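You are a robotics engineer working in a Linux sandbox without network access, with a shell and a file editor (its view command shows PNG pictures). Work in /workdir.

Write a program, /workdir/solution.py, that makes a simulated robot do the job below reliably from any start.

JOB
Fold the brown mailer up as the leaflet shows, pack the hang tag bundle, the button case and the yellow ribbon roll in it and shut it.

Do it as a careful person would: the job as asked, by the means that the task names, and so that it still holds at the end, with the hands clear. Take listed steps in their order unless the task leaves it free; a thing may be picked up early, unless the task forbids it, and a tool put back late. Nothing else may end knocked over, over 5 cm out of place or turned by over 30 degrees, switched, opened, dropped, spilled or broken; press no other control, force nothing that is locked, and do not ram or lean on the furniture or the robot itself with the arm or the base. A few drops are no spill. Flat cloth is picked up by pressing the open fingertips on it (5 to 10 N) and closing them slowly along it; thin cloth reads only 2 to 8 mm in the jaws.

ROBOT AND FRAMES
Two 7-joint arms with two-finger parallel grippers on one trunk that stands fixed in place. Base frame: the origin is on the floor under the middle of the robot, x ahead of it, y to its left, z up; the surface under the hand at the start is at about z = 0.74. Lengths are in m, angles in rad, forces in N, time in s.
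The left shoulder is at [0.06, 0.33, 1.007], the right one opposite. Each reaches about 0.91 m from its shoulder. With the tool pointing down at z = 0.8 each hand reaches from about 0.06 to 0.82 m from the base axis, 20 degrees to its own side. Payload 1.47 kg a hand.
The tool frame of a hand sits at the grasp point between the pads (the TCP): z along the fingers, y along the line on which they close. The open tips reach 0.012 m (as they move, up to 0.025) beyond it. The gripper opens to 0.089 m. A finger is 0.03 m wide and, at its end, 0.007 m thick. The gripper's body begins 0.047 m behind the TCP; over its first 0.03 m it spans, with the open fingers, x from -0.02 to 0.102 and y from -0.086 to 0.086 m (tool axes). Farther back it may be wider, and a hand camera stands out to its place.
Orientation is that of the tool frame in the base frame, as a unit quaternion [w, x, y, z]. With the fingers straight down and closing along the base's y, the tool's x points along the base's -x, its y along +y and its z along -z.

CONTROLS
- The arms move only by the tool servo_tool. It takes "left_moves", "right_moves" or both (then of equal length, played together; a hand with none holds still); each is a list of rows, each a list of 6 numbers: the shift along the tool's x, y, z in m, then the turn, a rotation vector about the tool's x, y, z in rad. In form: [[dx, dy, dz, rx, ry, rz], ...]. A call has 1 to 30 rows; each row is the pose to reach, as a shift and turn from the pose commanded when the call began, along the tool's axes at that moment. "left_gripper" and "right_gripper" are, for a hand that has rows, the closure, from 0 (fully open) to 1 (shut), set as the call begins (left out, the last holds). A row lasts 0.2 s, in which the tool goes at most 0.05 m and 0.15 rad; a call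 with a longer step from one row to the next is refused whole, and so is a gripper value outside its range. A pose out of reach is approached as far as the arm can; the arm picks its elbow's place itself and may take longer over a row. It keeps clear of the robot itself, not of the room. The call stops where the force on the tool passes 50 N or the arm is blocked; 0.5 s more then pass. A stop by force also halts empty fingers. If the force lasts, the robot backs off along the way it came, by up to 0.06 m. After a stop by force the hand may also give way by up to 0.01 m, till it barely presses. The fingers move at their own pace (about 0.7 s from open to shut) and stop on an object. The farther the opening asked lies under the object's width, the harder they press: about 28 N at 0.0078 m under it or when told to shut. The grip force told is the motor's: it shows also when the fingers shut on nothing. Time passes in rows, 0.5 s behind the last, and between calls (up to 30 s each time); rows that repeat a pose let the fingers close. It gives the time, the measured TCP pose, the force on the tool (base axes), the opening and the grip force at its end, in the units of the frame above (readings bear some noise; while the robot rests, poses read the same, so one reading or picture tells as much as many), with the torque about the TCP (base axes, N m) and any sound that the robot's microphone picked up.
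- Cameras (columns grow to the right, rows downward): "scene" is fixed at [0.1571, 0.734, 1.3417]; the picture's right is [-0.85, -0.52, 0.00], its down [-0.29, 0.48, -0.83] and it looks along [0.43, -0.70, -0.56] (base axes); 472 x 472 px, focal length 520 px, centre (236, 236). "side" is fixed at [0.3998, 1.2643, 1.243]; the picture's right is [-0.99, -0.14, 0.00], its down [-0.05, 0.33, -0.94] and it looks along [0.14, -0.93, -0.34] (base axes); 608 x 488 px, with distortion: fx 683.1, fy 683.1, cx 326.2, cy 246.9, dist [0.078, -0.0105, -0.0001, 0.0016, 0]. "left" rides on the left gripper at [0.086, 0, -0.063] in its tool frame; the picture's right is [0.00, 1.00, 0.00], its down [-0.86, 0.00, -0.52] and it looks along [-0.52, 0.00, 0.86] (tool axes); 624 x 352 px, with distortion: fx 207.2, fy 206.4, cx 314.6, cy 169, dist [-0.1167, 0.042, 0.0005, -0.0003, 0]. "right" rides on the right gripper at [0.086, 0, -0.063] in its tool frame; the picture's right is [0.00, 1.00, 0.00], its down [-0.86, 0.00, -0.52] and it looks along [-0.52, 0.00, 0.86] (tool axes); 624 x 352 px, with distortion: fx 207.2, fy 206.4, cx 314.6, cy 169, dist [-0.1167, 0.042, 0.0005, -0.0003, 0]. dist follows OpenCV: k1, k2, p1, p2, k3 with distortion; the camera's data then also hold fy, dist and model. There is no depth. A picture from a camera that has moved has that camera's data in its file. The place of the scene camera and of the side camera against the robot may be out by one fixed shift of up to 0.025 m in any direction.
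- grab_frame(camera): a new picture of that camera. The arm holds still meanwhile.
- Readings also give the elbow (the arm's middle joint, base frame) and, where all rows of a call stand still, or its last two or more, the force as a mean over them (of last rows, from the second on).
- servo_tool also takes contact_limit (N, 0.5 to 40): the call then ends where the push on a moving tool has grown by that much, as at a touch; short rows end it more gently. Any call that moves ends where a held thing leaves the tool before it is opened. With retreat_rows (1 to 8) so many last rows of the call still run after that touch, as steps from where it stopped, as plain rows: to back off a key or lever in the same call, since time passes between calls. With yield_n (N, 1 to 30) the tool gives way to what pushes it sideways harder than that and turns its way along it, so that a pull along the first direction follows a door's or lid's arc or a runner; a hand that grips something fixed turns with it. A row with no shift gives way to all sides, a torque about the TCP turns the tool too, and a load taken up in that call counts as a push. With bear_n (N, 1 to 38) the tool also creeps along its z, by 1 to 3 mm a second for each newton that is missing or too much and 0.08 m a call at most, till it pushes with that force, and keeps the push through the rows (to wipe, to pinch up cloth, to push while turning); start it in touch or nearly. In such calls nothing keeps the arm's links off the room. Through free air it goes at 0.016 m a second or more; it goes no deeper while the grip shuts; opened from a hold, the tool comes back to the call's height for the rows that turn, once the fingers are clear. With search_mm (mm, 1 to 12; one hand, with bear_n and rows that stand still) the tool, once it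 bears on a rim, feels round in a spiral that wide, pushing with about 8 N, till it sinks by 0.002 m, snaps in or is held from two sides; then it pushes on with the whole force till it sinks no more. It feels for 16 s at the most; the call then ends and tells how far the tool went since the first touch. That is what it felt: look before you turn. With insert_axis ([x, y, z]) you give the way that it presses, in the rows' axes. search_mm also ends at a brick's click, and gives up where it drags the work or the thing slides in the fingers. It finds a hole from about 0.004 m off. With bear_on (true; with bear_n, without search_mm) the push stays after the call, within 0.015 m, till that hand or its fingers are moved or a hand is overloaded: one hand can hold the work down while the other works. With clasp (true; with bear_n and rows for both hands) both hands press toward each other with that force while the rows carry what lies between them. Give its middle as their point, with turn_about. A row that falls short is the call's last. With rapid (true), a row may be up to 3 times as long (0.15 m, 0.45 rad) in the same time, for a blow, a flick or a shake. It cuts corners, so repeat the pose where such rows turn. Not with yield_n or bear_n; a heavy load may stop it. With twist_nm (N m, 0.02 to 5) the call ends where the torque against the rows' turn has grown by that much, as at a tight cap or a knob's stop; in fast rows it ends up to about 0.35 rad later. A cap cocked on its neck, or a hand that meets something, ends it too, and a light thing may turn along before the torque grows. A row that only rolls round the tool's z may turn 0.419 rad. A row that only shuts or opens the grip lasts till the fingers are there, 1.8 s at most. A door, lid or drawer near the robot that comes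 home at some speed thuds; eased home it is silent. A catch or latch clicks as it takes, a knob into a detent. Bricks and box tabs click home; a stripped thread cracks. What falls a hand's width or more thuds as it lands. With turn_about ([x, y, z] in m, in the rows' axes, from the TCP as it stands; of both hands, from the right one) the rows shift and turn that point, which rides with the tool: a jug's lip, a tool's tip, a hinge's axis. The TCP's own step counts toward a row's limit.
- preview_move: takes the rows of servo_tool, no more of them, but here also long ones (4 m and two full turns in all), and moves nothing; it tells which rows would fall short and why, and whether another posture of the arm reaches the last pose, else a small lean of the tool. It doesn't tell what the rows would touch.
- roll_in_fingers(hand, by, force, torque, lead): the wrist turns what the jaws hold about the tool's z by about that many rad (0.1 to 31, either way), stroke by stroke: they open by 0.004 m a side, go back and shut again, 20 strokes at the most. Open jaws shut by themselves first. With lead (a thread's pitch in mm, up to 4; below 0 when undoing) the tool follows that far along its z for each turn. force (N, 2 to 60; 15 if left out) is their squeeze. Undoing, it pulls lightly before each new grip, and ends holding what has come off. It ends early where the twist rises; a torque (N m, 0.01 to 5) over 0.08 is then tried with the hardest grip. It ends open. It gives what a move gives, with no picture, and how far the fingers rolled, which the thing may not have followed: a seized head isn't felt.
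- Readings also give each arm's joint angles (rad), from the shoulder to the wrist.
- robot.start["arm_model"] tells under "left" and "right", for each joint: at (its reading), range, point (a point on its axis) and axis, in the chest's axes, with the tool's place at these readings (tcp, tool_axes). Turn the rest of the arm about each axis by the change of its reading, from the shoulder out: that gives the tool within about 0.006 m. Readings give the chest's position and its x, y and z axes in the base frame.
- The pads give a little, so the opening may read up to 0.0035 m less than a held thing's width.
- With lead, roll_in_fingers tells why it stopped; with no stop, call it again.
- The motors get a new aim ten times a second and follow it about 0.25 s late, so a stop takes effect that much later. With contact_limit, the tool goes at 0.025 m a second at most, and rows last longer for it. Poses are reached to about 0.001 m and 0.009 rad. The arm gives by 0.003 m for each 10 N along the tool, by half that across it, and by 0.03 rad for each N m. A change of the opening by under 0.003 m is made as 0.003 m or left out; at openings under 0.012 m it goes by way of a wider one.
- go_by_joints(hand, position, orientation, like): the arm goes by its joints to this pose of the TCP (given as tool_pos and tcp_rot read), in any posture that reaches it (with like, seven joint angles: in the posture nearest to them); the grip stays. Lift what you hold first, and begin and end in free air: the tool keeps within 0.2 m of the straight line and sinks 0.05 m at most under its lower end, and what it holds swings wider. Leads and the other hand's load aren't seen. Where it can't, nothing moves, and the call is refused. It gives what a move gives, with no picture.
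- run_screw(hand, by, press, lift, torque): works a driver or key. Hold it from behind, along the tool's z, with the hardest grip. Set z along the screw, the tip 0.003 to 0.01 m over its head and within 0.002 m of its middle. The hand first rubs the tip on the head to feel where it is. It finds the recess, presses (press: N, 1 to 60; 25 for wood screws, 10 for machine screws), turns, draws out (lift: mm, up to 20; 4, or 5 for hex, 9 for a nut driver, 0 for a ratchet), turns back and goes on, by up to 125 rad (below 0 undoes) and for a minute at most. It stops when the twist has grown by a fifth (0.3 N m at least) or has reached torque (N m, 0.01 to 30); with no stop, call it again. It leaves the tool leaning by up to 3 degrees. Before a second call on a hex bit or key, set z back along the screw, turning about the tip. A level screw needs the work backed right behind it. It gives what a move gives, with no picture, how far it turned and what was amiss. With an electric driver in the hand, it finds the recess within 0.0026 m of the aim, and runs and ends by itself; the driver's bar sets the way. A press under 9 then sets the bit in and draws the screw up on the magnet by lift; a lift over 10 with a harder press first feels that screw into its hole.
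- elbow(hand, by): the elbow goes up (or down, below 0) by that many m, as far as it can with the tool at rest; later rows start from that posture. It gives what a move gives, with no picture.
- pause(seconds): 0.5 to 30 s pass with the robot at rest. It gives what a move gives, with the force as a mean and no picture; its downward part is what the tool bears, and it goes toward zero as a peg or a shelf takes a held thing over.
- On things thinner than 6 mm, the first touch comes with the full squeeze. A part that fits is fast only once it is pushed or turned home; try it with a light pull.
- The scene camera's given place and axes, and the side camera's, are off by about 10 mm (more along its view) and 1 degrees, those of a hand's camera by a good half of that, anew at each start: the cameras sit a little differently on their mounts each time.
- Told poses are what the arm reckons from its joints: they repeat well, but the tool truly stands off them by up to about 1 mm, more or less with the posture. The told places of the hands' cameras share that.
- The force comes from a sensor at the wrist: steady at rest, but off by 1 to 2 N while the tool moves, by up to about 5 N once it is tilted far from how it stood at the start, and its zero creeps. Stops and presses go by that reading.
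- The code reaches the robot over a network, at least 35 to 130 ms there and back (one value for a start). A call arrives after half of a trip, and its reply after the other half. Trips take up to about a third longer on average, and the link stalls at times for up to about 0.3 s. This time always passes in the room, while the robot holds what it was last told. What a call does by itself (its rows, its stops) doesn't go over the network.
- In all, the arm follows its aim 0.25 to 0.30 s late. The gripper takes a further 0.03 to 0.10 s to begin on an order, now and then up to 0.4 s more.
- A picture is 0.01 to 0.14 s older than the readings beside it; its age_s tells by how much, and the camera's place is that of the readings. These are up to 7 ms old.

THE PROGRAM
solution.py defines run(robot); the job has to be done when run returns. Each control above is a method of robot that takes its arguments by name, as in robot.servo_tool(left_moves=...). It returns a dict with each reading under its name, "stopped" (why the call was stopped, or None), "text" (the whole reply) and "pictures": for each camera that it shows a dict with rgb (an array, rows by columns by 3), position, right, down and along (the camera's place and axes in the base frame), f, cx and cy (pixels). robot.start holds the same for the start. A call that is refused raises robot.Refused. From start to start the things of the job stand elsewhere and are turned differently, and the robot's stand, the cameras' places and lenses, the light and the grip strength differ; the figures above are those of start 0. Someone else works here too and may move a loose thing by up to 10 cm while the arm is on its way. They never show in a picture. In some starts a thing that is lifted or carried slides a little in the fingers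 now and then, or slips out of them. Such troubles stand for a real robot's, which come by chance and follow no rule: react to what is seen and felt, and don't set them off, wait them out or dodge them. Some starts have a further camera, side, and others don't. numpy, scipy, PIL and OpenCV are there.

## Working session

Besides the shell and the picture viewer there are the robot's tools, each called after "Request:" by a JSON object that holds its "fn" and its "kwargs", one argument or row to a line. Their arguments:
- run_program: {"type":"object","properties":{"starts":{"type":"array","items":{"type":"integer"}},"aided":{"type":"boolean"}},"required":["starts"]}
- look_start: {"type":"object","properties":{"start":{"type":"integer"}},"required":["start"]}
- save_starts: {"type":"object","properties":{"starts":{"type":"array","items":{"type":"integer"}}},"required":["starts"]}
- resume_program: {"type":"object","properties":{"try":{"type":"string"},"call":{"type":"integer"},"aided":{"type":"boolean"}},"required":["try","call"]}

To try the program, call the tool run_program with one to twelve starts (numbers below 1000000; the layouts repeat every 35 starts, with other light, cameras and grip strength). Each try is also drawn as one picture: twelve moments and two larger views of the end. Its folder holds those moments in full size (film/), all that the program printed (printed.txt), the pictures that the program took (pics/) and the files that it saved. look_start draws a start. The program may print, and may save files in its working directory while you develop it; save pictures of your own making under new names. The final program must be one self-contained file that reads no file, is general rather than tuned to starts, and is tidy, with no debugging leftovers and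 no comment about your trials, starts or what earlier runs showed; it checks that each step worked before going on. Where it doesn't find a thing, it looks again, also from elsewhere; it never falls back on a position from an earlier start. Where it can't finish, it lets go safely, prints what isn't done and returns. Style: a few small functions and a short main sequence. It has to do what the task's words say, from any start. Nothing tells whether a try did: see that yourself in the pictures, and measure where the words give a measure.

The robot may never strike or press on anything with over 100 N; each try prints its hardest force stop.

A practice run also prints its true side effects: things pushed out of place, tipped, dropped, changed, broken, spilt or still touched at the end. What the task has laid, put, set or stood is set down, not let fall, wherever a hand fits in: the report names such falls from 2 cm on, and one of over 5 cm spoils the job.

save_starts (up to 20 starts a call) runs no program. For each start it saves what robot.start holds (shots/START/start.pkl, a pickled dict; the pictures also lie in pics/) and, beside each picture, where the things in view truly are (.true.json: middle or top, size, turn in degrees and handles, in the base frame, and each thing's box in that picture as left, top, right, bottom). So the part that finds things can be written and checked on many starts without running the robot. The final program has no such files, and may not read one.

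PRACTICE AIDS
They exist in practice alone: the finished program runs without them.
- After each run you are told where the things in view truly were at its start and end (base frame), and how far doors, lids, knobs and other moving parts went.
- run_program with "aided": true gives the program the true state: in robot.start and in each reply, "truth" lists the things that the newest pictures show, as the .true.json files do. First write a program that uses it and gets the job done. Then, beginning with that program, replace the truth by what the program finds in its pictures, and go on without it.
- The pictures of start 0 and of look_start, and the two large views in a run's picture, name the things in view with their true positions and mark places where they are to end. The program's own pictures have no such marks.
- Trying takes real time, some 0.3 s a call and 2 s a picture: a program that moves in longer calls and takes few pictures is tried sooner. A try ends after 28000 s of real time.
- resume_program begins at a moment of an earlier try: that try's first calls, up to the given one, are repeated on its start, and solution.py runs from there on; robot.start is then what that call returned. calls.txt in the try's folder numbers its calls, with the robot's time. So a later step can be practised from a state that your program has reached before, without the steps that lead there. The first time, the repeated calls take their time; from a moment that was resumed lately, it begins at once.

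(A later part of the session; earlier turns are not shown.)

```bash
cd /workdir; mkdir -p parts_084; cp parts/[0-9]_*.py parts_084/; python3 -m pyflakes solution.py 2>&1 | head; sed -n 880,1380p solution.py
```

```text
python3.13: No module named pyflakes
    if job.box.is_near(goal, 20, 7):
        return
    s = 1 if job.box.place[1] + y < 200 else -1

    def on_wall(box, height, out=0):
        return box.pose((0, -59 - out, height), -Z, s * X)

    out = 45 * cs(job.box.folds['front wall'])[0]
    arms.enter({s: on_wall(job.box, 80, out)}, grip={s: 34})
    arms.move({s: [on_wall(job.box, 42, out), on_wall(job.box, 38)]}, step=10)
    pinch_card(arms, s)
    arms.move({s: on_wall(goal, 39)}, step=15, turn=4.5)
    arms.grip({s: 30})
    job.box = goal
    job.look()


def pinch_card(arms, *sides):
    arms.grip(dict.fromkeys(sides, 0))
    check_card(arms, *sides)


def check_card(arms, *sides):
    if not all(map(arms.has_card, sides)):
        raise Trouble('the card is not in the fingers')


def check_free(arms, side):
    if np.linalg.norm(arms.reading[HAND[side] + '_wrist_force'][:2]) > 9:
        raise Trouble('the card is caught on something')


# -------------------------------------------------------- front and back walls

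def press_down(arms, side, pose):
    """Come down the last bit onto the card and bear on it."""
    arms.move({side: raised(pose, 16)}, step=20)
    arms.move({side: pose}, step=4)


def on_base(box):
    return box.pose((-30, 18, -2.5), lean(24, 90), -X)


def on_side_wall(box, side):
    """Open fingers pressing a flat side wall to the table."""
    return box.pose((190 * side, 0, -7.5), lean(15, 90 - 90 * side), side * X, tip(70, 15))


def under_front(box, angle, tilt=45, push=2):
    """Shut fingers, from the robot's side, under the front wall at an angle."""
    along, face = rot(-angle * X) @ -Y, rot(-angle * X) @ Z
    fingers, flat = lean(tilt, -90), rot(tilt * X) @ Y
    crease = np.array([-30, push - 59, 1.5])
    if angle < 90 - tilt:
        point = crease + 63 * along - 1.5 * face + 14 * fingers - 6.3 * flat
    else:
        point = crease + 49 * along - (1.5 + 5 * abs(flat @ face)) * face
    return box.pose(point, fingers, -X)


def under_lid(box, angle, x=-48):
    """Shut left fingers behind the lid, which is in line with the back wall at an angle."""
    along, face = rot(angle * X) @ Y, rot(angle * X) @ Z
    tilt, azimuth = (np.interp(angle, (26, 80, 120, 150), v) for v in ((55, 50, 35, 25), (190, 175, 135, 120)))
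    tool = axes(lean(tilt, azimuth), heading(azimuth - 90))
    depth = np.clip((x + 77) / max(tool[0, 2], 0.1), 0, 35)
    corners = np.array([(i, j * (5 + k / 12), -k) for i, j, k in product((-15, 15), (-1, 1), (0, depth))]) @ tool.T
    point = (x, 59, 1.5) + 198 * along - (1.5 + (corners @ face).max()) * face
    return box.pose(point, tool[:, 2], tool[:, 0])


def crease_front(job):
    """Lift the front wall from below, where it stands out over the table's edge."""
    drag_to_edge(job)
    arms, box = job.arms, job.box
    arms.enter({-1: raised(on_base(box), 40), 1: under_front(box, 60, 25, -70)}, grip={-1: 0, 1: 0})
    press_down(arms, -1, on_base(box))
    arms.move({1: [under_front(box, 20, 25, -14), under_front(box, 0, 25, -12)]}, step=20)
    arms.move({1: [under_front(box, angle, 25, 1) for angle in (0, 5, 10, 15)]}, step=4)
    arms.move({1: [under_front(box, angle, np.interp(angle, (15, 40), (25, 45))) for angle in range(20, 101, 5)]},
              step=6, wait=10)
    arms.move({1: [under_front(box, angle, push=0) for angle in (90, 80, 70, 60)] + [under_front(box, 60, push=-25)]},
              step=12)


def crease_back(job):
    """Press the sprung front wall down so that the lid tips up, get under the lid and lift it."""
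    arms, box = job.arms, job.box

    def on_front(angle):
        c, s = cs(angle)
        return box.pose((30, -59 - 34 * c + 6.5 * s, 2 + 34 * s), -Z, X)

    front, above = box.folds['front wall'], box.pose((30, -70, 90), -Z, X)
    holding = box.pose((20, -5, -2), lean(18, -45), X)
    arms.enter({1: above, -1: under_lid(box, 30, -190)}, grip={-1: 0, 1: 0})
    arms.move({1: on_front(front + 10), -1: under_lid(box, 26, -165)}, step=20)
    arms.move({1: [on_front(angle) for angle in np.linspace(front, 0, 5)]}, step=6)
    arms.move({-1: under_lid(box, 26)}, step=20)
    arms.move({1: [on_front(20), on_front(40), above]}, step=8)
    arms.move({1: raised(holding, 60)}, step=20)
    press_down(arms, 1, holding)
    arms.move({-1: [under_lid(box, angle) for angle in range(32, 97, 8)]}, step=18, wait=10)
    arms.move({-1: [under_lid(box, angle) for angle in range(88, 23, -8)] + [under_lid(box, 24, -170)]}, step=25)


def raise_front(job):
    """Overbend the front wall so that it springs back to upright."""
    arms, box = job.arms, job.box
    arms.enter({-1: raised(on_base(box), 100), 1: under_front(box, 60, push=-50)}, grip={-1: 0, 1: 0})
    press_down(arms, -1, on_base(box))
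    arms.move({1: under_front(box, 25, push=-10)}, step=10)
    arms.move({1: [under_front(box, angle) for angle in np.linspace(30, 141, 13)]}, step=6, wait=40)
    arms.move({1: [under_front(box, angle, push=0) for angle in range(130, 69, -10)]}, step=12)
    arms.move({1: under_front(box, 70, push=-25)})


def raise_back(job):
    """Overbend the back wall, by the lid, so that it springs back to upright."""
    arms, box = job.arms, job.box
    arms.enter({-1: under_lid(box, 26, -170), 1: raised(on_side_wall(box, 1), 100)}, grip={-1: 0, 1: 70})
    press_down(arms, 1, on_side_wall(box, 1))
    arms.move({-1: under_lid(box, 26)}, step=20)
    arms.move({-1: [under_lid(box, angle) for angle in range(32, 153, 8)]}, step=18, wait=40)
    arms.move({-1: [under_lid(box, angle) for angle in range(144, 63, -8)] + [under_lid(box, 64, -170)]}, step=25)


# ---------------------------------------------------------- ears and side walls

def behind_ear(box, side, end, angle, gap=0):
    """Shut fingers on the outside of the back (end 1) or front (end -1) ear at an angle."""
    c, s = cs(angle)
    along, face = np.array([side * c, -end * s, 0]), np.array([side * s, end * c, 0])
    azimuth = np.interp(angle, (0, 45, 90, 150), (15, 0, -20, -50) if end > 0 else (-30, -25, -20, -15))
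    fingers = lean(np.interp(angle, (0, 90, 150), (45, 42, 36)), azimuth) * (side, 1, 1)
    camera = heading(azimuth + 90) * (side, 1, 1)
    corners = np.array(list(product((-15, 15), (-5, 5), [0]))) @ axes(fingers, camera).T
    touching = np.average(corners, axis=0, weights=np.exp(-(corners @ face) / 2))
    point = (90 * side, 60 * end, 0) + (38 - touching @ along) * along + (1.5 + gap - (corners @ face).min()) * face
    return box.pose(point + (6 - corners[:, 2].min()) * Z, fingers, camera)


def fold_ears(job, side):
    """Overbend the two ears of one side so that they stay turned in."""
    centre(job)
    arms, box = job.arms, job.box
    arms.enter({-side: raised(on_side_wall(box, -side), 100), side: drawn_back(behind_ear(box, side, 1, -15, 12), 120)},
               grip={-side: 70, side: 0})
    press_down(arms, -side, on_side_wall(box, -side))
    for end, most in ((1, 150), (-1, 144)):
        start = behind_ear(box, side, end, -15, 12)
        arms.move({side: [drawn_back(start, 75), start]}, step=25)
        arms.move({side: [behind_ear(box, side, end, angle) for angle in np.linspace(-5, most, 14)]}, step=9, wait=30)
        arms.move({side: [behind_ear(box, side, end, angle) for angle in np.linspace(most, 75, 6)]}, step=12)
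        arms.move({side: drawn_back(arms.aim[side], 90)})


def on_front_wall(box, side, lift=0, roll=0):
    """The jaws round the front wall, with the mailer lifted and rolled by them."""
    turn = rot(side * roll * Y)
    return box.pose(turn @ (52 * side, -59, 34) + lift * Z, turn @ lean(25, 90 - 90 * side), side * X)


def release_front_wall(arms, side):
    arms.grip({side: 30})
    arms.move({side: drawn_back(arms.aim[side], 70)})


def at_side(box, side, x, z, tilt, width, y=-28, slant=35):
    """The outer fingertip at (x, z) beside a side wall; the hand slants forward, clear of the lid."""
    c, s = cs(tilt)
    point = side * (x - c * width / 2), y, z + s * width / 2
    return box.pose(point, rot(side * tilt * Y) @ lean(slant, -90), Y, tip(width, -15))


def under_side(box, side, angle, radius):
    """Shut fingers under a side wall at an angle."""
    c, s = cs(angle)
    return at_side(box, side, 96.7 + radius * c, radius * s - 3.5, 55, 0)


def get_under_side(arms, box, side, angle, radius):
    """Lift the mailer by its front wall and set it down again with a finger under a side wall."""
    holding = on_front_wall(box, -side)
    # The shoulder is turned round first, or the hand would dip on its way to the side.
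    arms.swing(side, arms.aim[side], SHOULDER_POSTURE)
    arms.enter({-side: drawn_back(holding, 70), side: at_side(box, side, 260, 70, 55, 0)},
               {-side: 40, side: 0}, {side: SIDE_POSTURE})
    arms.move({-side: holding, side: at_side(box, side, 250, 22, 55, 0)}, step=15)
    pinch_card(arms, -side)
    arms.move({-side: on_front_wall(box, -side, 35, 8)}, step=8)
    check_card(arms, -side)
    arms.move({side: at_side(box, side, 91 + radius, 22, 55, 0)}, step=10)
    arms.move({-side: holding, side: under_side(box, side, angle, radius)}, step=8)
    if arms.pose(-side)[0][2] > holding[0][2] + 2.2:
        raise Trouble('the mailer has slipped in the fingers')


def is_curled(box, side):
    return any(abs(box.folds[f'{HAND[side]} {part}']) > 35 for part in SIDE_PARTS)


def raise_side(arms, box, side):
    """Stand a side wall up and turn its top in; one that is curled already is lifted nearer to its crease."""
    if is_curled(box, side):
        get_under_side(arms, box, side, 33, 50)
        arms.move({side: at_side(box, side, 125, 34, 55, 48)}, grip={side: 48}, step=8, wait=2)
    else:
        get_under_side(arms, box, side, 23, 112)
        sweep = [under_side(box, side, angle, 112) for angle in range(30, 91, 10)]
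        arms.move({side: sweep + [under_side(box, side, 88, 100)]}, step=12)
        check_free(arms, side)
        arms.move({side: at_side(box, side, 131, 54, 55, 48)}, grip={side: 48}, step=20, wait=2)
    course = (100, 52, 55), (98.5, 51, 40), (97.5, 50, 27)
    arms.move({side: [at_side(box, side, *point, 48) for point in course]}, step=6, turn=4)
    check_free(arms, side)


def tuck_in_side(arms, box, side, depth):
    """Close the jaws down on a side wall so that its tabs sink into their slots."""
    arms.move({side: [at_side(box, side, 96.5, 47, 0, 48), at_side(box, side, 96, 25, 0, 48, -22, 28)]}, step=5, turn=4)
    check_free(arms, side)
    for width, z in ((38, 19), (30, 14), (24, 12), (17, 12), (12, 18)):
        arms.move({side: at_side(box, side, 95.5, z, 0, width, -22, 28)}, grip={side: width}, step=10, wait=2)
        if arms.width(side) > width + 12:
            raise Trouble(f'the jaws are jammed on the {HAND[side]} wall')
    arms.grip({side: 6})
    if arms.width(side) < 7:
        raise Trouble(f'the {HAND[side]} wall is not in the fingers')
    arms.move({side: raised(arms.aim[side], -depth)}, step=3, wait=2)
    arms.grip({side: 24})


def press_side_home(arms, box, side):
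    """Press on the top of a rolled side wall with shut fingers."""
    def on_top(height):
        return box.pose((88 * side, -4, height), lean(25, -90), Y, tip(0, -15))

    arms.move({side: arms.shifted(side, box.turn @ (0, -30, 80))})
    arms.move({side: [on_top(82), on_top(70)]}, grip={side: 0}, step=8)
    check_free(arms, side)
    arms.move({side: on_top(50)}, step=3, wait=3)
    arms.move({side: [on_top(85), raised(box.pose((100 * side, -50, 85), lean(25, -90), Y), 20)]})


def lock_side(arms, box, side, propping):
    """Tuck a side wall in till its two tabs click, while the other hand props the back wall if need be."""
    clicks = arms.clicks
    if propping:
        release_front_wall(arms, -side)
        arms.move({-side: [under_lid(box, 110, -200), under_lid(box, 68, -200), under_lid(box, 68)]}, grip={-side: 0})
        arms.move({-side: [under_lid(box, angle) for angle in (80, 90, 98)]}, step=10)
    for depth in (12, 13, 14, 15):
        tuck_in_side(arms, box, side, depth)
        if propping and depth == 12:
            arms.move({-side: [under_lid(box, 75), under_lid(box, 75, -200)]})
        press_side_home(arms, box, side)
        if arms.clicks >= clicks + 2:
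            return
        arms.move({side: at_side(box, side, 100, 85, 0, 48, -45)}, grip={side: 48}, wait=3)
    raise Trouble(f'the {HAND[side]} wall did not click home')


def roll_side(job, side):
    """Stand a side wall up, roll its inner wall over the ears and lock it."""
    centre(job)
    arms, box = job.arms, job.box
    propping = not is_curled(box, side) and not is_curled(box, -side)
    raise_side(arms, box, side)
    try:
        lock_side(arms, box, side, propping)
    except Trouble:
        # The wall unrolls and would cling to jaws that are not wide open.
        arms.grip({side: OPEN})
        raise
    if not propping:
        release_front_wall(arms, -side)
    if is_curled(box, -side):
        # Only now that the walls stand square can the first one sink all the way.
        press_side_home(arms, box, -side)


# ---------------------------------------------------------------------- the lid

def on_lid(tilt, point):
    """A point of the lid, which has come forward from upright by tilt; z runs from its crease to the tuck flap's."""
    return (0, 59, 64.5) + rot(tilt * X) @ point


def lid_angles(box):
    """The lid's tilt and the tuck flap's fold."""
    return box.folds['lid'] + box.folds['back wall'] - 90, box.folds['tuck flap']


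def on_tuck(box, angle, tilt=0):
    """The right jaws round the tuck flap, from the side."""
    flap = rot((tilt + angle) * X)
    return box.pose(on_lid(tilt, (52, 0, 114.4)) + flap @ (32 * Z), flap @ lean(70, 0), flap @ -Z)


def on_wing(box, side, angle, tilt=3):
    """The jaws round a wing of the lid."""
    lid, along = rot(tilt * X), heading(-angle) * (side, 1, 1)
    return box.pose(on_lid(tilt, (82 * side, 0, 66) + 20 * along), lid @ (-along - Z) / np.sqrt(2), lid @ Z)


def lid_press(box, tilt, along=114.4):
    """Shut right fingers on the outside of the lid."""
    return box.pose(on_lid(tilt, (15, 0, along)) + 3 * Z, lean(12, 0), Y)


def astride(box, tilt, angle):
    """Open jaws over the ridge between lid and tuck flap; the front finger sets the angles of both."""
    point = on_lid(tilt, (5, 0, 114.4)) + rot((tilt + angle) * X) @ (0, 1.5, 33)
    return box.pose(point, lean(np.clip(tilt - 40, 0, 28), -90), -X, tip(43, 0, -21.5))


def rocked_back(box, tilt, slant):
    """The same jaws with the rear finger bearing on the lid."""
    return box.pose(on_lid(tilt, (5, 1.5, 78)), lean(slant, -90), -X, tip(43, 0, 21.5))


def backstop(box, gap):
    """Open left fingers behind the back wall."""
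    return box.pose((0, 60.5 + gap, 30), rot(-12 * X) @ lean(30, 180), Y, tip(70, -15))


def bend_lid_back(job):
    """Take the forward set out of the lid, whose wing would be in the way of the second side wall."""
    centre(job)
    arms, box = job.arms, job.box

    def before_lid(tilt):
        return box.pose(on_lid(tilt, (-35, -1.5, 95)), lean(45, -90), Y, tip(0, 15))

    holding = on_front_wall(box, 1)
    arms.enter({1: drawn_back(holding, 70), -1: before_lid(40)}, grip={1: 40, -1: 0})
    arms.move({1: holding}, step=15)
    pinch_card(arms, 1)
    arms.move({-1: [before_lid(tilt) for tilt in (15, 0, -12, -24)]}, step=10, wait=25)
    arms.move({-1: [before_lid(tilt) for tilt in (-5, 15, 40)]}, step=15)
    release_front_wall(arms, 1)


def fold_tuck(job):
    """Overbend the tuck flap while the other hand holds the front wall."""
    centre(job)
    arms, box = job.arms, job.box
    tilt, angle = lid_angles(box)
    start, holding = on_tuck(box, angle, tilt), on_front_wall(box, -1)
    arms.enter({1: drawn_back(start, 90), -1: drawn_back(holding, 80)}, grip={1: 50, -1: 26})
    arms.move({1: start, -1: holding}, step=20)
    pinch_card(arms, -1, 1)
    arms.move({1: [on_tuck(box, a) for a in np.linspace(angle, 115, 8)]}, step=10, wait=30)
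    arms.move({1: [on_tuck(box, a) for a in (100, 86, 72)]}, step=10)
    arms.grip({1: 24, -1: 24})
    arms.move({1: drawn_back(arms.aim[1], 110), -1: drawn_back(holding, 90)})
    arms.move({-1: arms.shifted(-1, box.turn @ (-60, 0, 30))})


def release_wing(arms, box, side):
    """Slip the fingers off a folded wing and take the hand away."""
    arms.grip({side: 16})
    arms.move({side: drawn_back(on_wing(box, side, 90, 30), 60)}, step=15)
    arms.move({side: [arms.shifted(side, box.turn @ (55 * side, 0, 0)),
                      box.pose((200 * side, -20, 220), lean(35, -90), Y)]})
    arms.withdraw(box.place, [side])


def fold_wings(job):
    """Fold both wings in, lead them inside the walls and leave the lid half lowered."""
    arms, box = job.arms, job.box
    wings = {s: box.folds[HAND[s] + ' lid wing'] for s in HAND}
    start = {s: on_wing(box, s, wings[s], lid_angles(box)[0]) for s in HAND}
    arms.enter({s: drawn_back(on_wing(box, s, 0), 150) for s in HAND},
               dict.fromkeys(HAND, 50), dict.fromkeys(HAND, WING_POSTURE))
    # With the elbows high the wrists would straighten and flip half way through the fold.
    for s in HAND:
        arms.lower_elbow(s, 230)
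    arms.move({s: [drawn_back(start[s], 65), start[s]] for s in HAND}, step=20)
    pinch_card(arms, -1, 1)
    arms.move({s: [on_wing(box, s, angle) for angle in np.linspace(wings[s], 93, 8)] for s in HAND}, step=10)
    arms.move({s: [on_wing(box, s, 93, t) for t in (10, 20, 30)] for s in HAND}, step=8)
    release_wing(arms, box, 1)
    arms.enter({1: raised(lid_press(box, 30), 30)}, grip={1: 0})
    arms.move({1: raised(lid_press(box, 30), -1)}, step=8)
    release_wing(arms, box, -1)
    arms.move({1: [lid_press(box, t) for t in (37, 45, 54, 63)]}, step=8, wait=25)
    arms.move({1: [lid_press(box, t) for t in (54, 45, 36)]}, step=10)


def lift_lid(job):
    """Raise the lid again from under its tuck flap, which has come down outside the front wall."""
    arms, box = job.arms, job.box

    def from_front(y, z):
        return box.pose((5, y, z), lean(55, -90), -X)

    holding = box.pose((-93, 15, 59), lean(25, 180), Y)
    arms.enter({-1: raised(holding, 30), 1: from_front(-135, 22)}, grip={-1: 0, 1: 0})
    press_down(arms, -1, holding)
    arms.move({1: [from_front(*p) for p in ((-76, 22), (-78, 75), (-66, 110), (-44, 140))]}, step=8, wait=25)
    arms.move({1: [from_front(-66, 110), from_front(-120, 110)], -1: raised(holding, 30)}, step=12)
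    job.look({'lid': 40, 'tuck flap': 45})


def lead_flap_in(job):
    """Bend the tuck flap in behind the front wall while the lid comes down."""
    arms, box = job.arms, job.box
    tilt, angle = lid_angles(box)
    arms.enter({-1: raised(backstop(box, 30), 60)}, grip={-1: 70})
    arms.move({-1: [backstop(box, 15), backstop(box, 0.5)]}, step=10)
    arms.enter({1: raised(astride(box, tilt, angle), 25)}, grip={1: 43})
    course = [*np.linspace((tilt, angle + 5), (tilt + 3, 110), 6), (58, 112), (64, 111), (69, 106)]
    arms.move({1: [astride(box, *point) for point in course] + [rocked_back(box, 75, 15), rocked_back(box, 81, 0)]},
              step=4, turn=3)
    arms.grip({1: 60})
    arms.move({1: raised(arms.aim[1], 50), -1: backstop(box, 20)}, step=12)


def shut(job):
    """Get the tuck flap behind the front wall and press the lid down flat."""
    tilt, angle = lid_angles(job.box)
    if tilt > 60 and angle < 75:
        lift_lid(job)
    if tilt <= 60 or angle < 75:
        lead_flap_in(job)
    job.arms.move({1: raised(lid_press(job.box, 70, 100), 20)}, grip={1: 0})
    if job.arms.move({1: [lid_press(job.box, tilt, 100) for tilt in (70, 80, 86, 92.5)]}, step=6, wait=25, touch=15):
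        raise Trouble('something keeps the lid from going down')
    job.arms.move({1: raised(job.arms.aim[1], 40)}, step=12)


# --------------------------------------------------------------- main sequence

def prepare(job):
    """Find everything and make room for the folding."""
    if job.box is None:
        job.survey()
    clear_table(job)


def ears(side):
    return {f'{HAND[side]} front ear': 90, f'{HAND[side]} back ear': 90}


def walls(side):
    parts = [f'{HAND[side]} {part}' for part in SIDE_PARTS]
    return dict.fromkeys(parts + ['front wall', 'back wall'], 90)


# what is done, how, and the angles at which the creases should then rest
STEPS = [
    ('make room', prepare, {}),
    ('crease the front wall', crease_front, {'front wall': 50}),
    ('crease the back wall', crease_back, {'back wall': 42, 'front wall': 38}),
    ('stand the front wall up', raise_front, {'front wall': 80}),
    ('stand the back wall up', raise_back, {'back wall': 80, 'lid': 9}),
    ('fold the right ears in', partial(fold_ears, side=1), ears(1)),
    ('fold the left ears in', partial(fold_ears, side=-1), ears(-1)),
    ('roll the right wall in', partial(roll_side, side=1), walls(1)),
    ('bend the lid back', bend_lid_back, {'lid': -2}),
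    ('roll the left wall in', partial(roll_side, side=-1), walls(-1)),
    ('pack the things', pack, {}),
    ('fold the tuck flap', fold_tuck, {'tuck flap': 65, 'lid': 5}),
    ('fold the wings in', fold_wings, {'lid': 48, 'left lid wing': 85, 'right lid wing': 85}),
    ('shut the lid', shut, {'lid': 90, 'tuck flap': 90}),
]


def carry_out(job, action, folds):
    """Do one step and look whether it worked; try again if it did not."""
    for _ in range(TRIES):
        try:
            action(job)
            trouble = None
        except Trouble as error:
            trouble = error
            job.arms.let_go()
        if job.box:
            job.look(folds, in_doubt=bool(trouble))
            short = [name for name, angle in folds.items() if job.box.folds[name] < angle - 15]
            if not short and not trouble:
                return
            trouble = trouble or Trouble(f'not folded far enough: {", ".join(short)}')
    raise trouble


def run(robot):
    job = Job(robot)
    for n, (_, action, folds) in enumerate(STEPS):
        try:
            carry_out(job, action, folds)
        except Trouble as trouble:
            print(f'Gave up: {trouble}. Not done: {"; ".join(step[0] for step in STEPS[n:])}.')
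            job.arms.let_go()
            with suppress(Trouble):
                job.arms.withdraw(job.box.place if job.box else 450 * X)
            return
    print('The mailer is folded, packed and shut.')
```

Request:
{"fn": "run_program", "kwargs": {
  "starts": [2359,2396,2433,2470,2507,2544,2581,2618,2655,2692,2729,2766]
}}

```text
start 2359: the program ran to its end; ended at 977 s after 422 calls; force stops 0; side effects: none; picture: runs/084_start2359/film.png
truly, at the start (base frame, m): brown mailer middle [0.408, 0.008, 0.741], turned -116.0 degrees; hang tag bundle middle [0.439, -0.361, 0.748], turned -133.0 degrees; brown mailer inside top [0.412, 0.006, 0.743], turned -116.0 degrees; button case middle [0.405, 0.381, 0.748], turned 52.0 degrees; yellow ribbon roll middle [0.617, -0.273, 0.748], turned -139.0 degrees; brown mailer left outer wall middle [0.464, 0.12, 0.741], turned to -0.0 degrees (shut 90.0, open 0.0); brown mailer left wall top middle [0.479, 0.151, 0.741], turned to 0.0 degrees (shut 90.0, open 0.0); brown mailer left front ear middle [0.38, 0.151, 0.741], turned to -0.0 degrees (shut 90.0, open 0.0); brown mailer left inner wall middle [0.495, 0.181, 0.741], turned to 0.0 degrees (shut 90.0, open 0.0); brown mailer left back ear middle [0.54, 0.072, 0.741], turned to 0.0 degrees (shut 90.0, open 0.0); brown mailer front wall middle [0.327, 0.048, 0.741], turned to 0.0 degrees (shut 90.0, open 0.0); brown mailer back wall middle [0.489, -0.033, 0.741], turned to -0.0 degrees (shut 90.0, open 0.0); brown mailer right lid wing middle [0.522, -0.167, 0.741], turned to 0.0 degrees (shut 90.0, open 0.0); brown mailer right back ear middle [0.436, -0.136, 0.741], turned to 0.0 degrees (shut 90.0, open 0.0); brown mailer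 left lid wing middle [0.616, 0.022, 0.741], turned to 0.0 degrees (shut 90.0, open 0.0); brown mailer lid middle [0.569, -0.072, 0.741], turned to -0.0 degrees (shut 90.0, open 0.0)
truly, at the end (base frame, m): brown mailer middle [0.522, 0.019, 0.741], turned -90.0 degrees; brown mailer inside top [0.526, 0.019, 0.743], turned -90.0 degrees; button case middle [0.531, 0.019, 0.767], turned -1.0 degrees; yellow ribbon roll middle [0.526, 0.019, 0.784], turned -65.0 degrees; brown mailer right wall top middle [0.521, -0.071, 0.804], turned to 93.0 degrees (shut 90.0, open 0.0); brown mailer left wall top middle [0.522, 0.11, 0.804], turned to 93.6 degrees (shut 90.0, open 0.0); brown mailer right lid wing middle [0.522, -0.063, 0.779], turned to 89.0 degrees (shut 90.0, open 0.0); brown mailer left lid wing middle [0.523, 0.102, 0.779], turned to 89.0 degrees (shut 90.0, open 0.0); brown mailer lid middle [0.522, 0.019, 0.803], turned to 90.6 degrees (shut 90.0, open 0.0); brown mailer right outer wall middle [0.521, -0.074, 0.773], turned to 89.6 degrees (shut 90.0, open 0.0); brown mailer left outer wall middle [0.522, 0.113, 0.773], turned to 89.6 degrees (shut 90.0, open 0.0); brown mailer right inner wall middle [0.521, -0.067, 0.773], turned to 86.4 degrees (shut 90.0, open 0.0); brown mailer left inner wall middle [0.522, 0.106, 0.773], turned to 85.8 degrees (shut 90.0, open 0.0); brown mailer right back ear middle [0.554, -0.071, 0.771], turned to 89.5 degrees (shut 90.0, open 0.0); brown mailer left front ear middle [0.489, 0.11, 0.772], turned to 89.5 degrees (shut 90.0, open 0.0); brown mailer left back ear middle [0.555, 0.109, 0.771], turned to 89.5 degrees (shut 90.0, open 0.0)
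truly, parts that move: brown mailer left outer wall turns from 90 (shut) to 0 (open) degrees: -0 at the start, -0.2 to 90.4 on the way, 89.6 at the end; brown mailer left wall top turns from 90 (shut) to 0 (open) degrees: 0 at the start, -0.4 to 99.4 on the way, 93.6 at the end; brown mailer left front ear turns from 90 (shut) to 0 (open) degrees: -0 at the start, -7.3 to 145.8 on the way, 89.5 at the end; brown mailer left inner wall turns from 90 (shut) to 0 (open) degrees: 0 at the start, 0 to 109.9 on the way, 85.8 at the end; brown mailer left back ear turns from 90 (shut) to 0 (open) degrees: 0 at the start, -1.2 to 147 on the way, 89.5 at the end; brown mailer front wall turns from 90 (shut) to 0 (open) degrees: 0 at the start, 0 to 138.4 on the way, 89.2 at the end; brown mailer back wall turns from 90 (shut) to 0 (open) degrees: -0 at the start, -0.7 to 91.3 on the way, 91.2 at the end; brown mailer right lid wing turns from 90 (shut) to 0 (open) degrees: 0 at the start, -0.4 to 93.1 on the way, 89 at the end
The mailer is folded, packed and shut.

start 2396: the program ran to its end; ended at 983 s after 413 calls; force stops 0; side effects: none; picture: runs/084_start2396/film.png
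truly, at the start (base frame, m): brown mailer middle [0.549, -0.023, 0.741], turned -74.0 degrees; hang tag bundle middle [0.757, -0.37, 0.748], turned -51.0 degrees; brown mailer inside top [0.553, -0.022, 0.743], turned -74.0 degrees; button case middle [0.704, 0.373, 0.748], turned -82.0 degrees; yellow ribbon roll middle [0.533, -0.42, 0.748], turned 37.0 degrees; brown mailer left inner wall middle [0.494, 0.163, 0.741], turned to 0.0 degrees (shut 90.0, open 0.0); brown mailer left wall top middle [0.504, 0.13, 0.741], turned to 0.0 degrees (shut 90.0, open 0.0); brown mailer left front ear middle [0.43, 0.063, 0.741], turned to -0.0 degrees (shut 90.0, open 0.0); brown mailer left outer wall middle [0.513, 0.097, 0.741], turned to -0.0 degrees (shut 90.0, open 0.0); brown mailer left back ear middle [0.601, 0.113, 0.741], turned to 0.0 degrees (shut 90.0, open 0.0); brown mailer front wall middle [0.462, -0.049, 0.741], turned to 0.0 degrees (shut 90.0, open 0.0); brown mailer right front ear middle [0.496, -0.16, 0.741], turned to -0.0 degrees (shut 90.0, open 0.0); brown mailer back wall middle [0.636, 0.003, 0.741], turned to -0.0 degrees (shut 90.0, open 0.0); brown mailer left lid wing middle [0.692, 0.129, 0.741], turned to 0.0 degrees (shut 90.0, open 0.0); brown mailer right outer wall middle [0.584, -0.143, 0.741], turned to -0.0 degrees (shut 90.0, open 0.0); brown mailer right wall top middle [0.594, -0.177, 0.741], turned to 0.0 degrees (shut 90.0, open 0.0)
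truly, at the end (base frame, m): brown mailer middle [0.502, 0.02, 0.741], turned -92.0 degrees; hang tag bundle middle [0.515, 0.018, 0.751], turned -1.0 degrees; brown mailer inside top [0.506, 0.02, 0.743], turned -92.0 degrees; button case middle [0.514, 0.018, 0.767], turned 179.0 degrees; yellow ribbon roll middle [0.508, 0.019, 0.784], turned 115.0 degrees; brown mailer left wall top middle [0.505, 0.11, 0.804], turned to 94.9 degrees (shut 90.0, open 0.0); brown mailer right wall top middle [0.499, -0.07, 0.804], turned to 91.1 degrees (shut 90.0, open 0.0); brown mailer left lid wing middle [0.505, 0.103, 0.78], turned to 88.0 degrees (shut 90.0, open 0.0); brown mailer right lid wing middle [0.5, -0.062, 0.78], turned to 89.0 degrees (shut 90.0, open 0.0); brown mailer lid middle [0.502, 0.02, 0.803], turned to 90.1 degrees (shut 90.0, open 0.0); brown mailer left outer wall middle [0.505, 0.114, 0.773], turned to 89.6 degrees (shut 90.0, open 0.0); brown mailer right outer wall middle [0.499, -0.073, 0.773], turned to 89.6 degrees (shut 90.0, open 0.0); brown mailer left inner wall middle [0.505, 0.107, 0.773], turned to 85.4 degrees (shut 90.0, open 0.0); brown mailer right inner wall middle [0.499, -0.066, 0.773], turned to 88.2 degrees (shut 90.0, open 0.0); brown mailer left front ear middle [0.472, 0.111, 0.772], turned to 89.5 degrees (shut 90.0, open 0.0); brown mailer left back ear middle [0.537, 0.109, 0.771], turned to 89.5 degrees (shut 90.0, open 0.0)
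truly, parts that move: brown mailer left inner wall turns from 90 (shut) to 0 (open) degrees: 0 at the start, 0 to 108.5 on the way, 85.4 at the end; brown mailer left wall top turns from 90 (shut) to 0 (open) degrees: 0 at the start, -0.4 to 99.5 on the way, 94.9 at the end; brown mailer left front ear turns from 90 (shut) to 0 (open) degrees: -0 at the start, -5.8 to 149.9 on the way, 89.5 at the end; brown mailer left outer wall turns from 90 (shut) to 0 (open) degrees: -0 at the start, -0.2 to 90.4 on the way, 89.6 at the end; brown mailer left back ear turns from 90 (shut) to 0 (open) degrees: 0 at the start, -1.2 to 150.6 on the way, 89.5 at the end; brown mailer front wall turns from 90 (shut) to 0 (open) degrees: 0 at the start, 0 to 137.6 on the way, 89.2 at the end; brown mailer right front ear turns from 90 (shut) to 0 (open) degrees: -0 at the start, -5.8 to 147.6 on the way, 89.5 at the end; brown mailer back wall turns from 90 (shut) to 0 (open) degrees: -0 at the start, -0.7 to 91.8 on the way, 91.2 at the end
The mailer is folded, packed and shut.

start 2433: the program ran to its end; ended at 1000 s after 412 calls; force stops 0; side effects: none; picture: runs/084_start2433/film.png
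truly, at the start (base frame, m): brown mailer middle [0.601, -0.012, 0.741], turned -37.0 degrees; hang tag bundle middle [0.527, -0.29, 0.748], turned -166.0 degrees; brown mailer inside top [0.603, -0.009, 0.743], turned -37.0 degrees; button case middle [0.551, 0.292, 0.748], turned 84.0 degrees; yellow ribbon roll middle [0.696, -0.279, 0.748], turned 89.0 degrees; brown mailer left inner wall middle [0.446, 0.105, 0.741], turned to 0.0 degrees (shut 90.0, open 0.0); brown mailer left wall top middle [0.474, 0.084, 0.741], turned to 0.0 degrees (shut 90.0, open 0.0); brown mailer left outer wall middle [0.501, 0.063, 0.741], turned to -0.0 degrees (shut 90.0, open 0.0); brown mailer left back ear middle [0.562, 0.129, 0.741], turned to 0.0 degrees (shut 90.0, open 0.0); brown mailer left front ear middle [0.454, -0.013, 0.741], turned to -0.0 degrees (shut 90.0, open 0.0); brown mailer left lid wing middle [0.626, 0.195, 0.741], turned to 0.0 degrees (shut 90.0, open 0.0); brown mailer back wall middle [0.656, 0.06, 0.741], turned to -0.0 degrees (shut 90.0, open 0.0); brown mailer front wall middle [0.546, -0.084, 0.741], turned to 0.0 degrees (shut 90.0, open 0.0); brown mailer lid middle [0.709, 0.13, 0.741], turned to -0.0 degrees (shut 90.0, open 0.0); brown mailer right outer wall middle [0.7, -0.088, 0.741], turned to -0.0 degrees (shut 90.0, open 0.0); brown mailer right back ear middle [0.747, -0.012, 0.741], turned to 0.0 degrees (shut 90.0, open 0.0)
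truly, at the end (base frame, m): brown mailer middle [0.514, 0.027, 0.741], turned -89.0 degrees; hang tag bundle middle [0.527, 0.028, 0.751], turned 1.0 degrees; brown mailer inside top [0.518, 0.027, 0.743], turned -89.0 degrees; button case middle [0.526, 0.028, 0.767], turned 1.0 degrees; yellow ribbon roll middle [0.522, 0.028, 0.784], turned 180.0 degrees; brown mailer right wall top middle [0.515, -0.063, 0.804], turned to 94.9 degrees (shut 90.0, open 0.0); brown mailer left wall top middle [0.513, 0.117, 0.804], turned to 94.9 degrees (shut 90.0, open 0.0); brown mailer right lid wing middle [0.516, -0.056, 0.779], turned to 88.0 degrees (shut 90.0, open 0.0); brown mailer left lid wing middle [0.513, 0.11, 0.779], turned to 88.0 degrees (shut 90.0, open 0.0); brown mailer lid middle [0.514, 0.027, 0.803], turned to 90.6 degrees (shut 90.0, open 0.0); brown mailer right outer wall middle [0.516, -0.067, 0.773], turned to 89.6 degrees (shut 90.0, open 0.0); brown mailer left outer wall middle [0.513, 0.12, 0.773], turned to 89.6 degrees (shut 90.0, open 0.0); brown mailer right inner wall middle [0.515, -0.06, 0.773], turned to 85.5 degrees (shut 90.0, open 0.0); brown mailer left inner wall middle [0.513, 0.114, 0.773], turned to 85.5 degrees (shut 90.0, open 0.0); brown mailer right front ear middle [0.482, -0.064, 0.772], turned to 89.5 degrees (shut 90.0, open 0.0); brown mailer left front ear middle [0.48, 0.117, 0.772], turned to 89.5 degrees (shut 90.0, open 0.0)
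truly, parts that move: brown mailer left inner wall turns from 90 (shut) to 0 (open) degrees: 0 at the start, 0 to 110.1 on the way, 85.5 at the end; brown mailer left wall top turns from 90 (shut) to 0 (open) degrees: 0 at the start, -0.4 to 99.4 on the way, 94.9 at the end; brown mailer left outer wall turns from 90 (shut) to 0 (open) degrees: -0 at the start, -0 to 90.4 on the way, 89.6 at the end; brown mailer left back ear turns from 90 (shut) to 0 (open) degrees: 0 at the start, -1.3 to 146.6 on the way, 89.5 at the end; brown mailer left front ear turns from 90 (shut) to 0 (open) degrees: -0 at the start, -5 to 141.5 on the way, 89.5 at the end; brown mailer left lid wing turns from 90 (shut) to 0 (open) degrees: 0 at the start, 0 to 92.7 on the way, 88 at the end; brown mailer back wall turns from 90 (shut) to 0 (open) degrees: -0 at the start, -0.7 to 91.2 on the way, 91.2 at the end; brown mailer front wall turns from 90 (shut) to 0 (open) degrees: 0 at the start, 0 to 137.2 on the way, 89.2 at the end
The mailer is folded, packed and shut.

start 2470: the program ran to its end; ended at 991 s after 404 calls; force stops 0; side effects: none; picture: runs/084_start2470/film.png
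truly, at the start (base frame, m): brown mailer middle [0.411, -0.049, 0.741], turned -81.0 degrees; hang tag bundle middle [0.566, -0.227, 0.748], turned -160.0 degrees; brown mailer inside top [0.415, -0.048, 0.743], turned -81.0 degrees; button case middle [0.542, 0.292, 0.748], turned -127.0 degrees; yellow ribbon roll middle [0.422, -0.402, 0.748], turned -149.0 degrees; brown mailer right inner wall middle [0.441, -0.241, 0.741], turned to 0.0 degrees (shut 90.0, open 0.0); brown mailer left inner wall middle [0.381, 0.143, 0.741], turned to 0.0 degrees (shut 90.0, open 0.0); brown mailer left wall top middle [0.386, 0.109, 0.741], turned to 0.0 degrees (shut 90.0, open 0.0); brown mailer left back ear middle [0.481, 0.08, 0.741], turned to 0.0 degrees (shut 90.0, open 0.0); brown mailer right wall top middle [0.436, -0.207, 0.741], turned to 0.0 degrees (shut 90.0, open 0.0); brown mailer left outer wall middle [0.392, 0.074, 0.741], turned to -0.0 degrees (shut 90.0, open 0.0); brown mailer right outer wall middle [0.431, -0.173, 0.741], turned to -0.0 degrees (shut 90.0, open 0.0); brown mailer left lid wing middle [0.573, 0.083, 0.741], turned to 0.0 degrees (shut 90.0, open 0.0); brown mailer right front ear middle [0.341, -0.178, 0.741], turned to -0.0 degrees (shut 90.0, open 0.0); brown mailer left front ear middle [0.305, 0.052, 0.741], turned to -0.0 degrees (shut 90.0, open 0.0); brown mailer right back ear middle [0.517, -0.15, 0.741], turned to 0.0 degrees (shut 90.0, open 0.0)
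truly, at the end (base frame, m): brown mailer middle [0.516, 0.026, 0.741], turned -89.0 degrees; hang tag bundle middle [0.523, 0.026, 0.751], turned 1.0 degrees; brown mailer inside top [0.52, 0.026, 0.743], turned -89.0 degrees; button case middle [0.522, 0.026, 0.767], turned -180.0 degrees; yellow ribbon roll middle [0.517, 0.026, 0.784], turned -58.0 degrees; brown mailer right wall top middle [0.517, -0.064, 0.804], turned to 92.2 degrees (shut 90.0, open 0.0); brown mailer left wall top middle [0.515, 0.116, 0.804], turned to 94.9 degrees (shut 90.0, open 0.0); brown mailer right lid wing middle [0.517, -0.056, 0.779], turned to 89.0 degrees (shut 90.0, open 0.0); brown mailer left lid wing middle [0.515, 0.109, 0.779], turned to 88.0 degrees (shut 90.0, open 0.0); brown mailer lid middle [0.516, 0.026, 0.803], turned to 90.6 degrees (shut 90.0, open 0.0); brown mailer right outer wall middle [0.517, -0.067, 0.773], turned to 89.6 degrees (shut 90.0, open 0.0); brown mailer left outer wall middle [0.515, 0.12, 0.773], turned to 89.6 degrees (shut 90.0, open 0.0); brown mailer right inner wall middle [0.517, -0.06, 0.773], turned to 87.2 degrees (shut 90.0, open 0.0); brown mailer left inner wall middle [0.515, 0.113, 0.773], turned to 85.5 degrees (shut 90.0, open 0.0); brown mailer right front ear middle [0.484, -0.064, 0.772], turned to 89.5 degrees (shut 90.0, open 0.0); brown mailer left front ear middle [0.482, 0.116, 0.772], turned to 89.5 degrees (shut 90.0, open 0.0)
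truly, parts that move: brown mailer right inner wall turns from 90 (shut) to 0 (open) degrees: 0 at the start, 0 to 109.4 on the way, 87.2 at the end; brown mailer left inner wall turns from 90 (shut) to 0 (open) degrees: 0 at the start, 0 to 107.4 on the way, 85.5 at the end; brown mailer left wall top turns from 90 (shut) to 0 (open) degrees: 0 at the start, -0.4 to 99.5 on the way, 94.9 at the end; brown mailer left back ear turns from 90 (shut) to 0 (open) degrees: 0 at the start, -1.2 to 146.8 on the way, 89.5 at the end; brown mailer right wall top turns from 90 (shut) to 0 (open) degrees: 0 at the start, -0.6 to 94 on the way, 92.2 at the end; brown mailer left outer wall turns from 90 (shut) to 0 (open) degrees: -0 at the start, -0 to 90.4 on the way, 89.6 at the end; brown mailer right outer wall turns from 90 (shut) to 0 (open) degrees: -0 at the start, -0 to 90.5 on the way, 89.6 at the end; brown mailer left lid wing turns from 90 (shut) to 0 (open) degrees: 0 at the start, 0 to 93.7 on the way, 88 at the end
The mailer is folded, packed and shut.

start 2507: the program ran to its end; ended at 1030 s after 421 calls; force stops 0; side effects: none; picture: runs/084_start2507/film.png
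truly, at the start (base frame, m): brown mailer middle [0.602, 0.18, 0.741], turned 92.0 degrees; hang tag bundle middle [0.753, -0.192, 0.748], turned -112.0 degrees; brown mailer inside top [0.598, 0.18, 0.743], turned 92.0 degrees; button case middle [0.654, 0.511, 0.748], turned -49.0 degrees; yellow ribbon roll middle [0.566, -0.216, 0.748], turned -159.0 degrees; brown mailer right back ear middle [0.508, 0.292, 0.741], turned to 0.0 degrees (shut 90.0, open 0.0); brown mailer right lid wing middle [0.418, 0.278, 0.741], turned to 0.0 degrees (shut 90.0, open 0.0); brown mailer back wall middle [0.512, 0.176, 0.741], turned to -0.0 degrees (shut 90.0, open 0.0); brown mailer lid middle [0.423, 0.172, 0.741], turned to -0.0 degrees (shut 90.0, open 0.0); brown mailer right outer wall middle [0.597, 0.305, 0.741], turned to -0.0 degrees (shut 90.0, open 0.0); brown mailer right wall top middle [0.596, 0.34, 0.741], turned to 0.0 degrees (shut 90.0, open 0.0); brown mailer tuck flap middle [0.338, 0.169, 0.741], turned to -0.0 degrees (shut 90.0, open 0.0); brown mailer right inner wall middle [0.594, 0.374, 0.741], turned to 0.0 degrees (shut 90.0, open 0.0); brown mailer left lid wing middle [0.427, 0.067, 0.741], turned to 0.0 degrees (shut 90.0, open 0.0); brown mailer left back ear middle [0.518, 0.06, 0.741], turned to 0.0 degrees (shut 90.0, open 0.0); brown mailer right front ear middle [0.687, 0.3, 0.741], turned to -0.0 degrees (shut 90.0, open 0.0)
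truly, at the end (base frame, m): brown mailer middle [0.512, 0.024, 0.741], turned -88.0 degrees; hang tag bundle middle [0.521, 0.024, 0.751], turned 3.0 degrees; brown mailer inside top [0.516, 0.024, 0.743], turned -88.0 degrees; button case middle [0.521, 0.023, 0.767], turned -178.0 degrees; yellow ribbon roll middle [0.515, 0.023, 0.784], turned -67.0 degrees; brown mailer right wall top middle [0.515, -0.066, 0.804], turned to 92.5 degrees (shut 90.0, open 0.0); brown mailer left wall top middle [0.51, 0.114, 0.804], turned to 94.9 degrees (shut 90.0, open 0.0); brown mailer right lid wing middle [0.515, -0.058, 0.779], turned to 89.0 degrees (shut 90.0, open 0.0); brown mailer left lid wing middle [0.51, 0.107, 0.779], turned to 88.0 degrees (shut 90.0, open 0.0); brown mailer lid middle [0.513, 0.024, 0.803], turned to 90.6 degrees (shut 90.0, open 0.0); brown mailer right outer wall middle [0.515, -0.069, 0.773], turned to 89.6 degrees (shut 90.0, open 0.0); brown mailer left outer wall middle [0.509, 0.118, 0.773], turned to 89.6 degrees (shut 90.0, open 0.0); brown mailer right inner wall middle [0.515, -0.062, 0.773], turned to 86.9 degrees (shut 90.0, open 0.0); brown mailer left inner wall middle [0.51, 0.111, 0.773], turned to 85.4 degrees (shut 90.0, open 0.0); brown mailer right front ear middle [0.482, -0.067, 0.772], turned to 89.5 degrees (shut 90.0, open 0.0); brown mailer left front ear middle [0.476, 0.113, 0.772], turned to 89.5 degrees (shut 90.0, open 0.0)
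truly, parts that move: brown mailer right back ear turns from 90 (shut) to 0 (open) degrees: 0 at the start, -3.9 to 146.9 on the way, 89.5 at the end; brown mailer right lid wing turns from 90 (shut) to 0 (open) degrees: 0 at the start, -0.1 to 92.4 on the way, 89 at the end; brown mailer back wall turns from 90 (shut) to 0 (open) degrees: -0 at the start, -0.7 to 91.6 on the way, 91.2 at the end; brown mailer lid turns from 90 (shut) to 0 (open) degrees: -0 at the start, -12.3 to 90.6 on the way, 90.6 at the end; brown mailer right outer wall turns from 90 (shut) to 0 (open) degrees: -0 at the start, -0 to 90.5 on the way, 89.6 at the end; brown mailer right wall top turns from 90 (shut) to 0 (open) degrees: 0 at the start, -0.6 to 94 on the way, 92.5 at the end; brown mailer tuck flap turns from 90 (shut) to 0 (open) degrees: -0 at the start, -0.6 to 113.4 on the way, 89 at the end; brown mailer right inner wall turns from 90 (shut) to 0 (open) degrees: 0 at the start, 0 to 109.3 on the way, 86.9 at the end
The mailer is folded, packed and shut.

start 2544: the program ran to its end; ended at 1008 s after 426 calls; force stops 0; side effects: none; picture: runs/084_start2544/film.png
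truly, at the start (base frame, m): brown mailer middle [0.471, 0.033, 0.741], turned -63.0 degrees; hang tag bundle middle [0.392, -0.304, 0.748], turned 55.0 degrees; brown mailer inside top [0.474, 0.035, 0.743], turned -63.0 degrees; button case middle [0.433, 0.349, 0.748], turned -38.0 degrees; yellow ribbon roll middle [0.621, -0.221, 0.748], turned 151.0 degrees; brown mailer left back ear middle [0.498, 0.177, 0.741], turned to 0.0 degrees (shut 90.0, open 0.0); brown mailer left lid wing middle [0.584, 0.208, 0.741], turned to 0.0 degrees (shut 90.0, open 0.0); brown mailer left outer wall middle [0.414, 0.144, 0.741], turned to -0.0 degrees (shut 90.0, open 0.0); brown mailer left wall top middle [0.399, 0.176, 0.741], turned to 0.0 degrees (shut 90.0, open 0.0); brown mailer left inner wall middle [0.383, 0.206, 0.741], turned to 0.0 degrees (shut 90.0, open 0.0); brown mailer back wall middle [0.552, 0.074, 0.741], turned to -0.0 degrees (shut 90.0, open 0.0); brown mailer lid middle [0.631, 0.114, 0.741], turned to -0.0 degrees (shut 90.0, open 0.0); brown mailer right front ear middle [0.444, -0.111, 0.741], turned to -0.0 degrees (shut 90.0, open 0.0); brown mailer left front ear middle [0.339, 0.096, 0.741], turned to -0.0 degrees (shut 90.0, open 0.0); brown mailer right wall top middle [0.543, -0.11, 0.741], turned to 0.0 degrees (shut 90.0, open 0.0); brown mailer right inner wall middle [0.558, -0.14, 0.741], turned to 0.0 degrees (shut 90.0, open 0.0)
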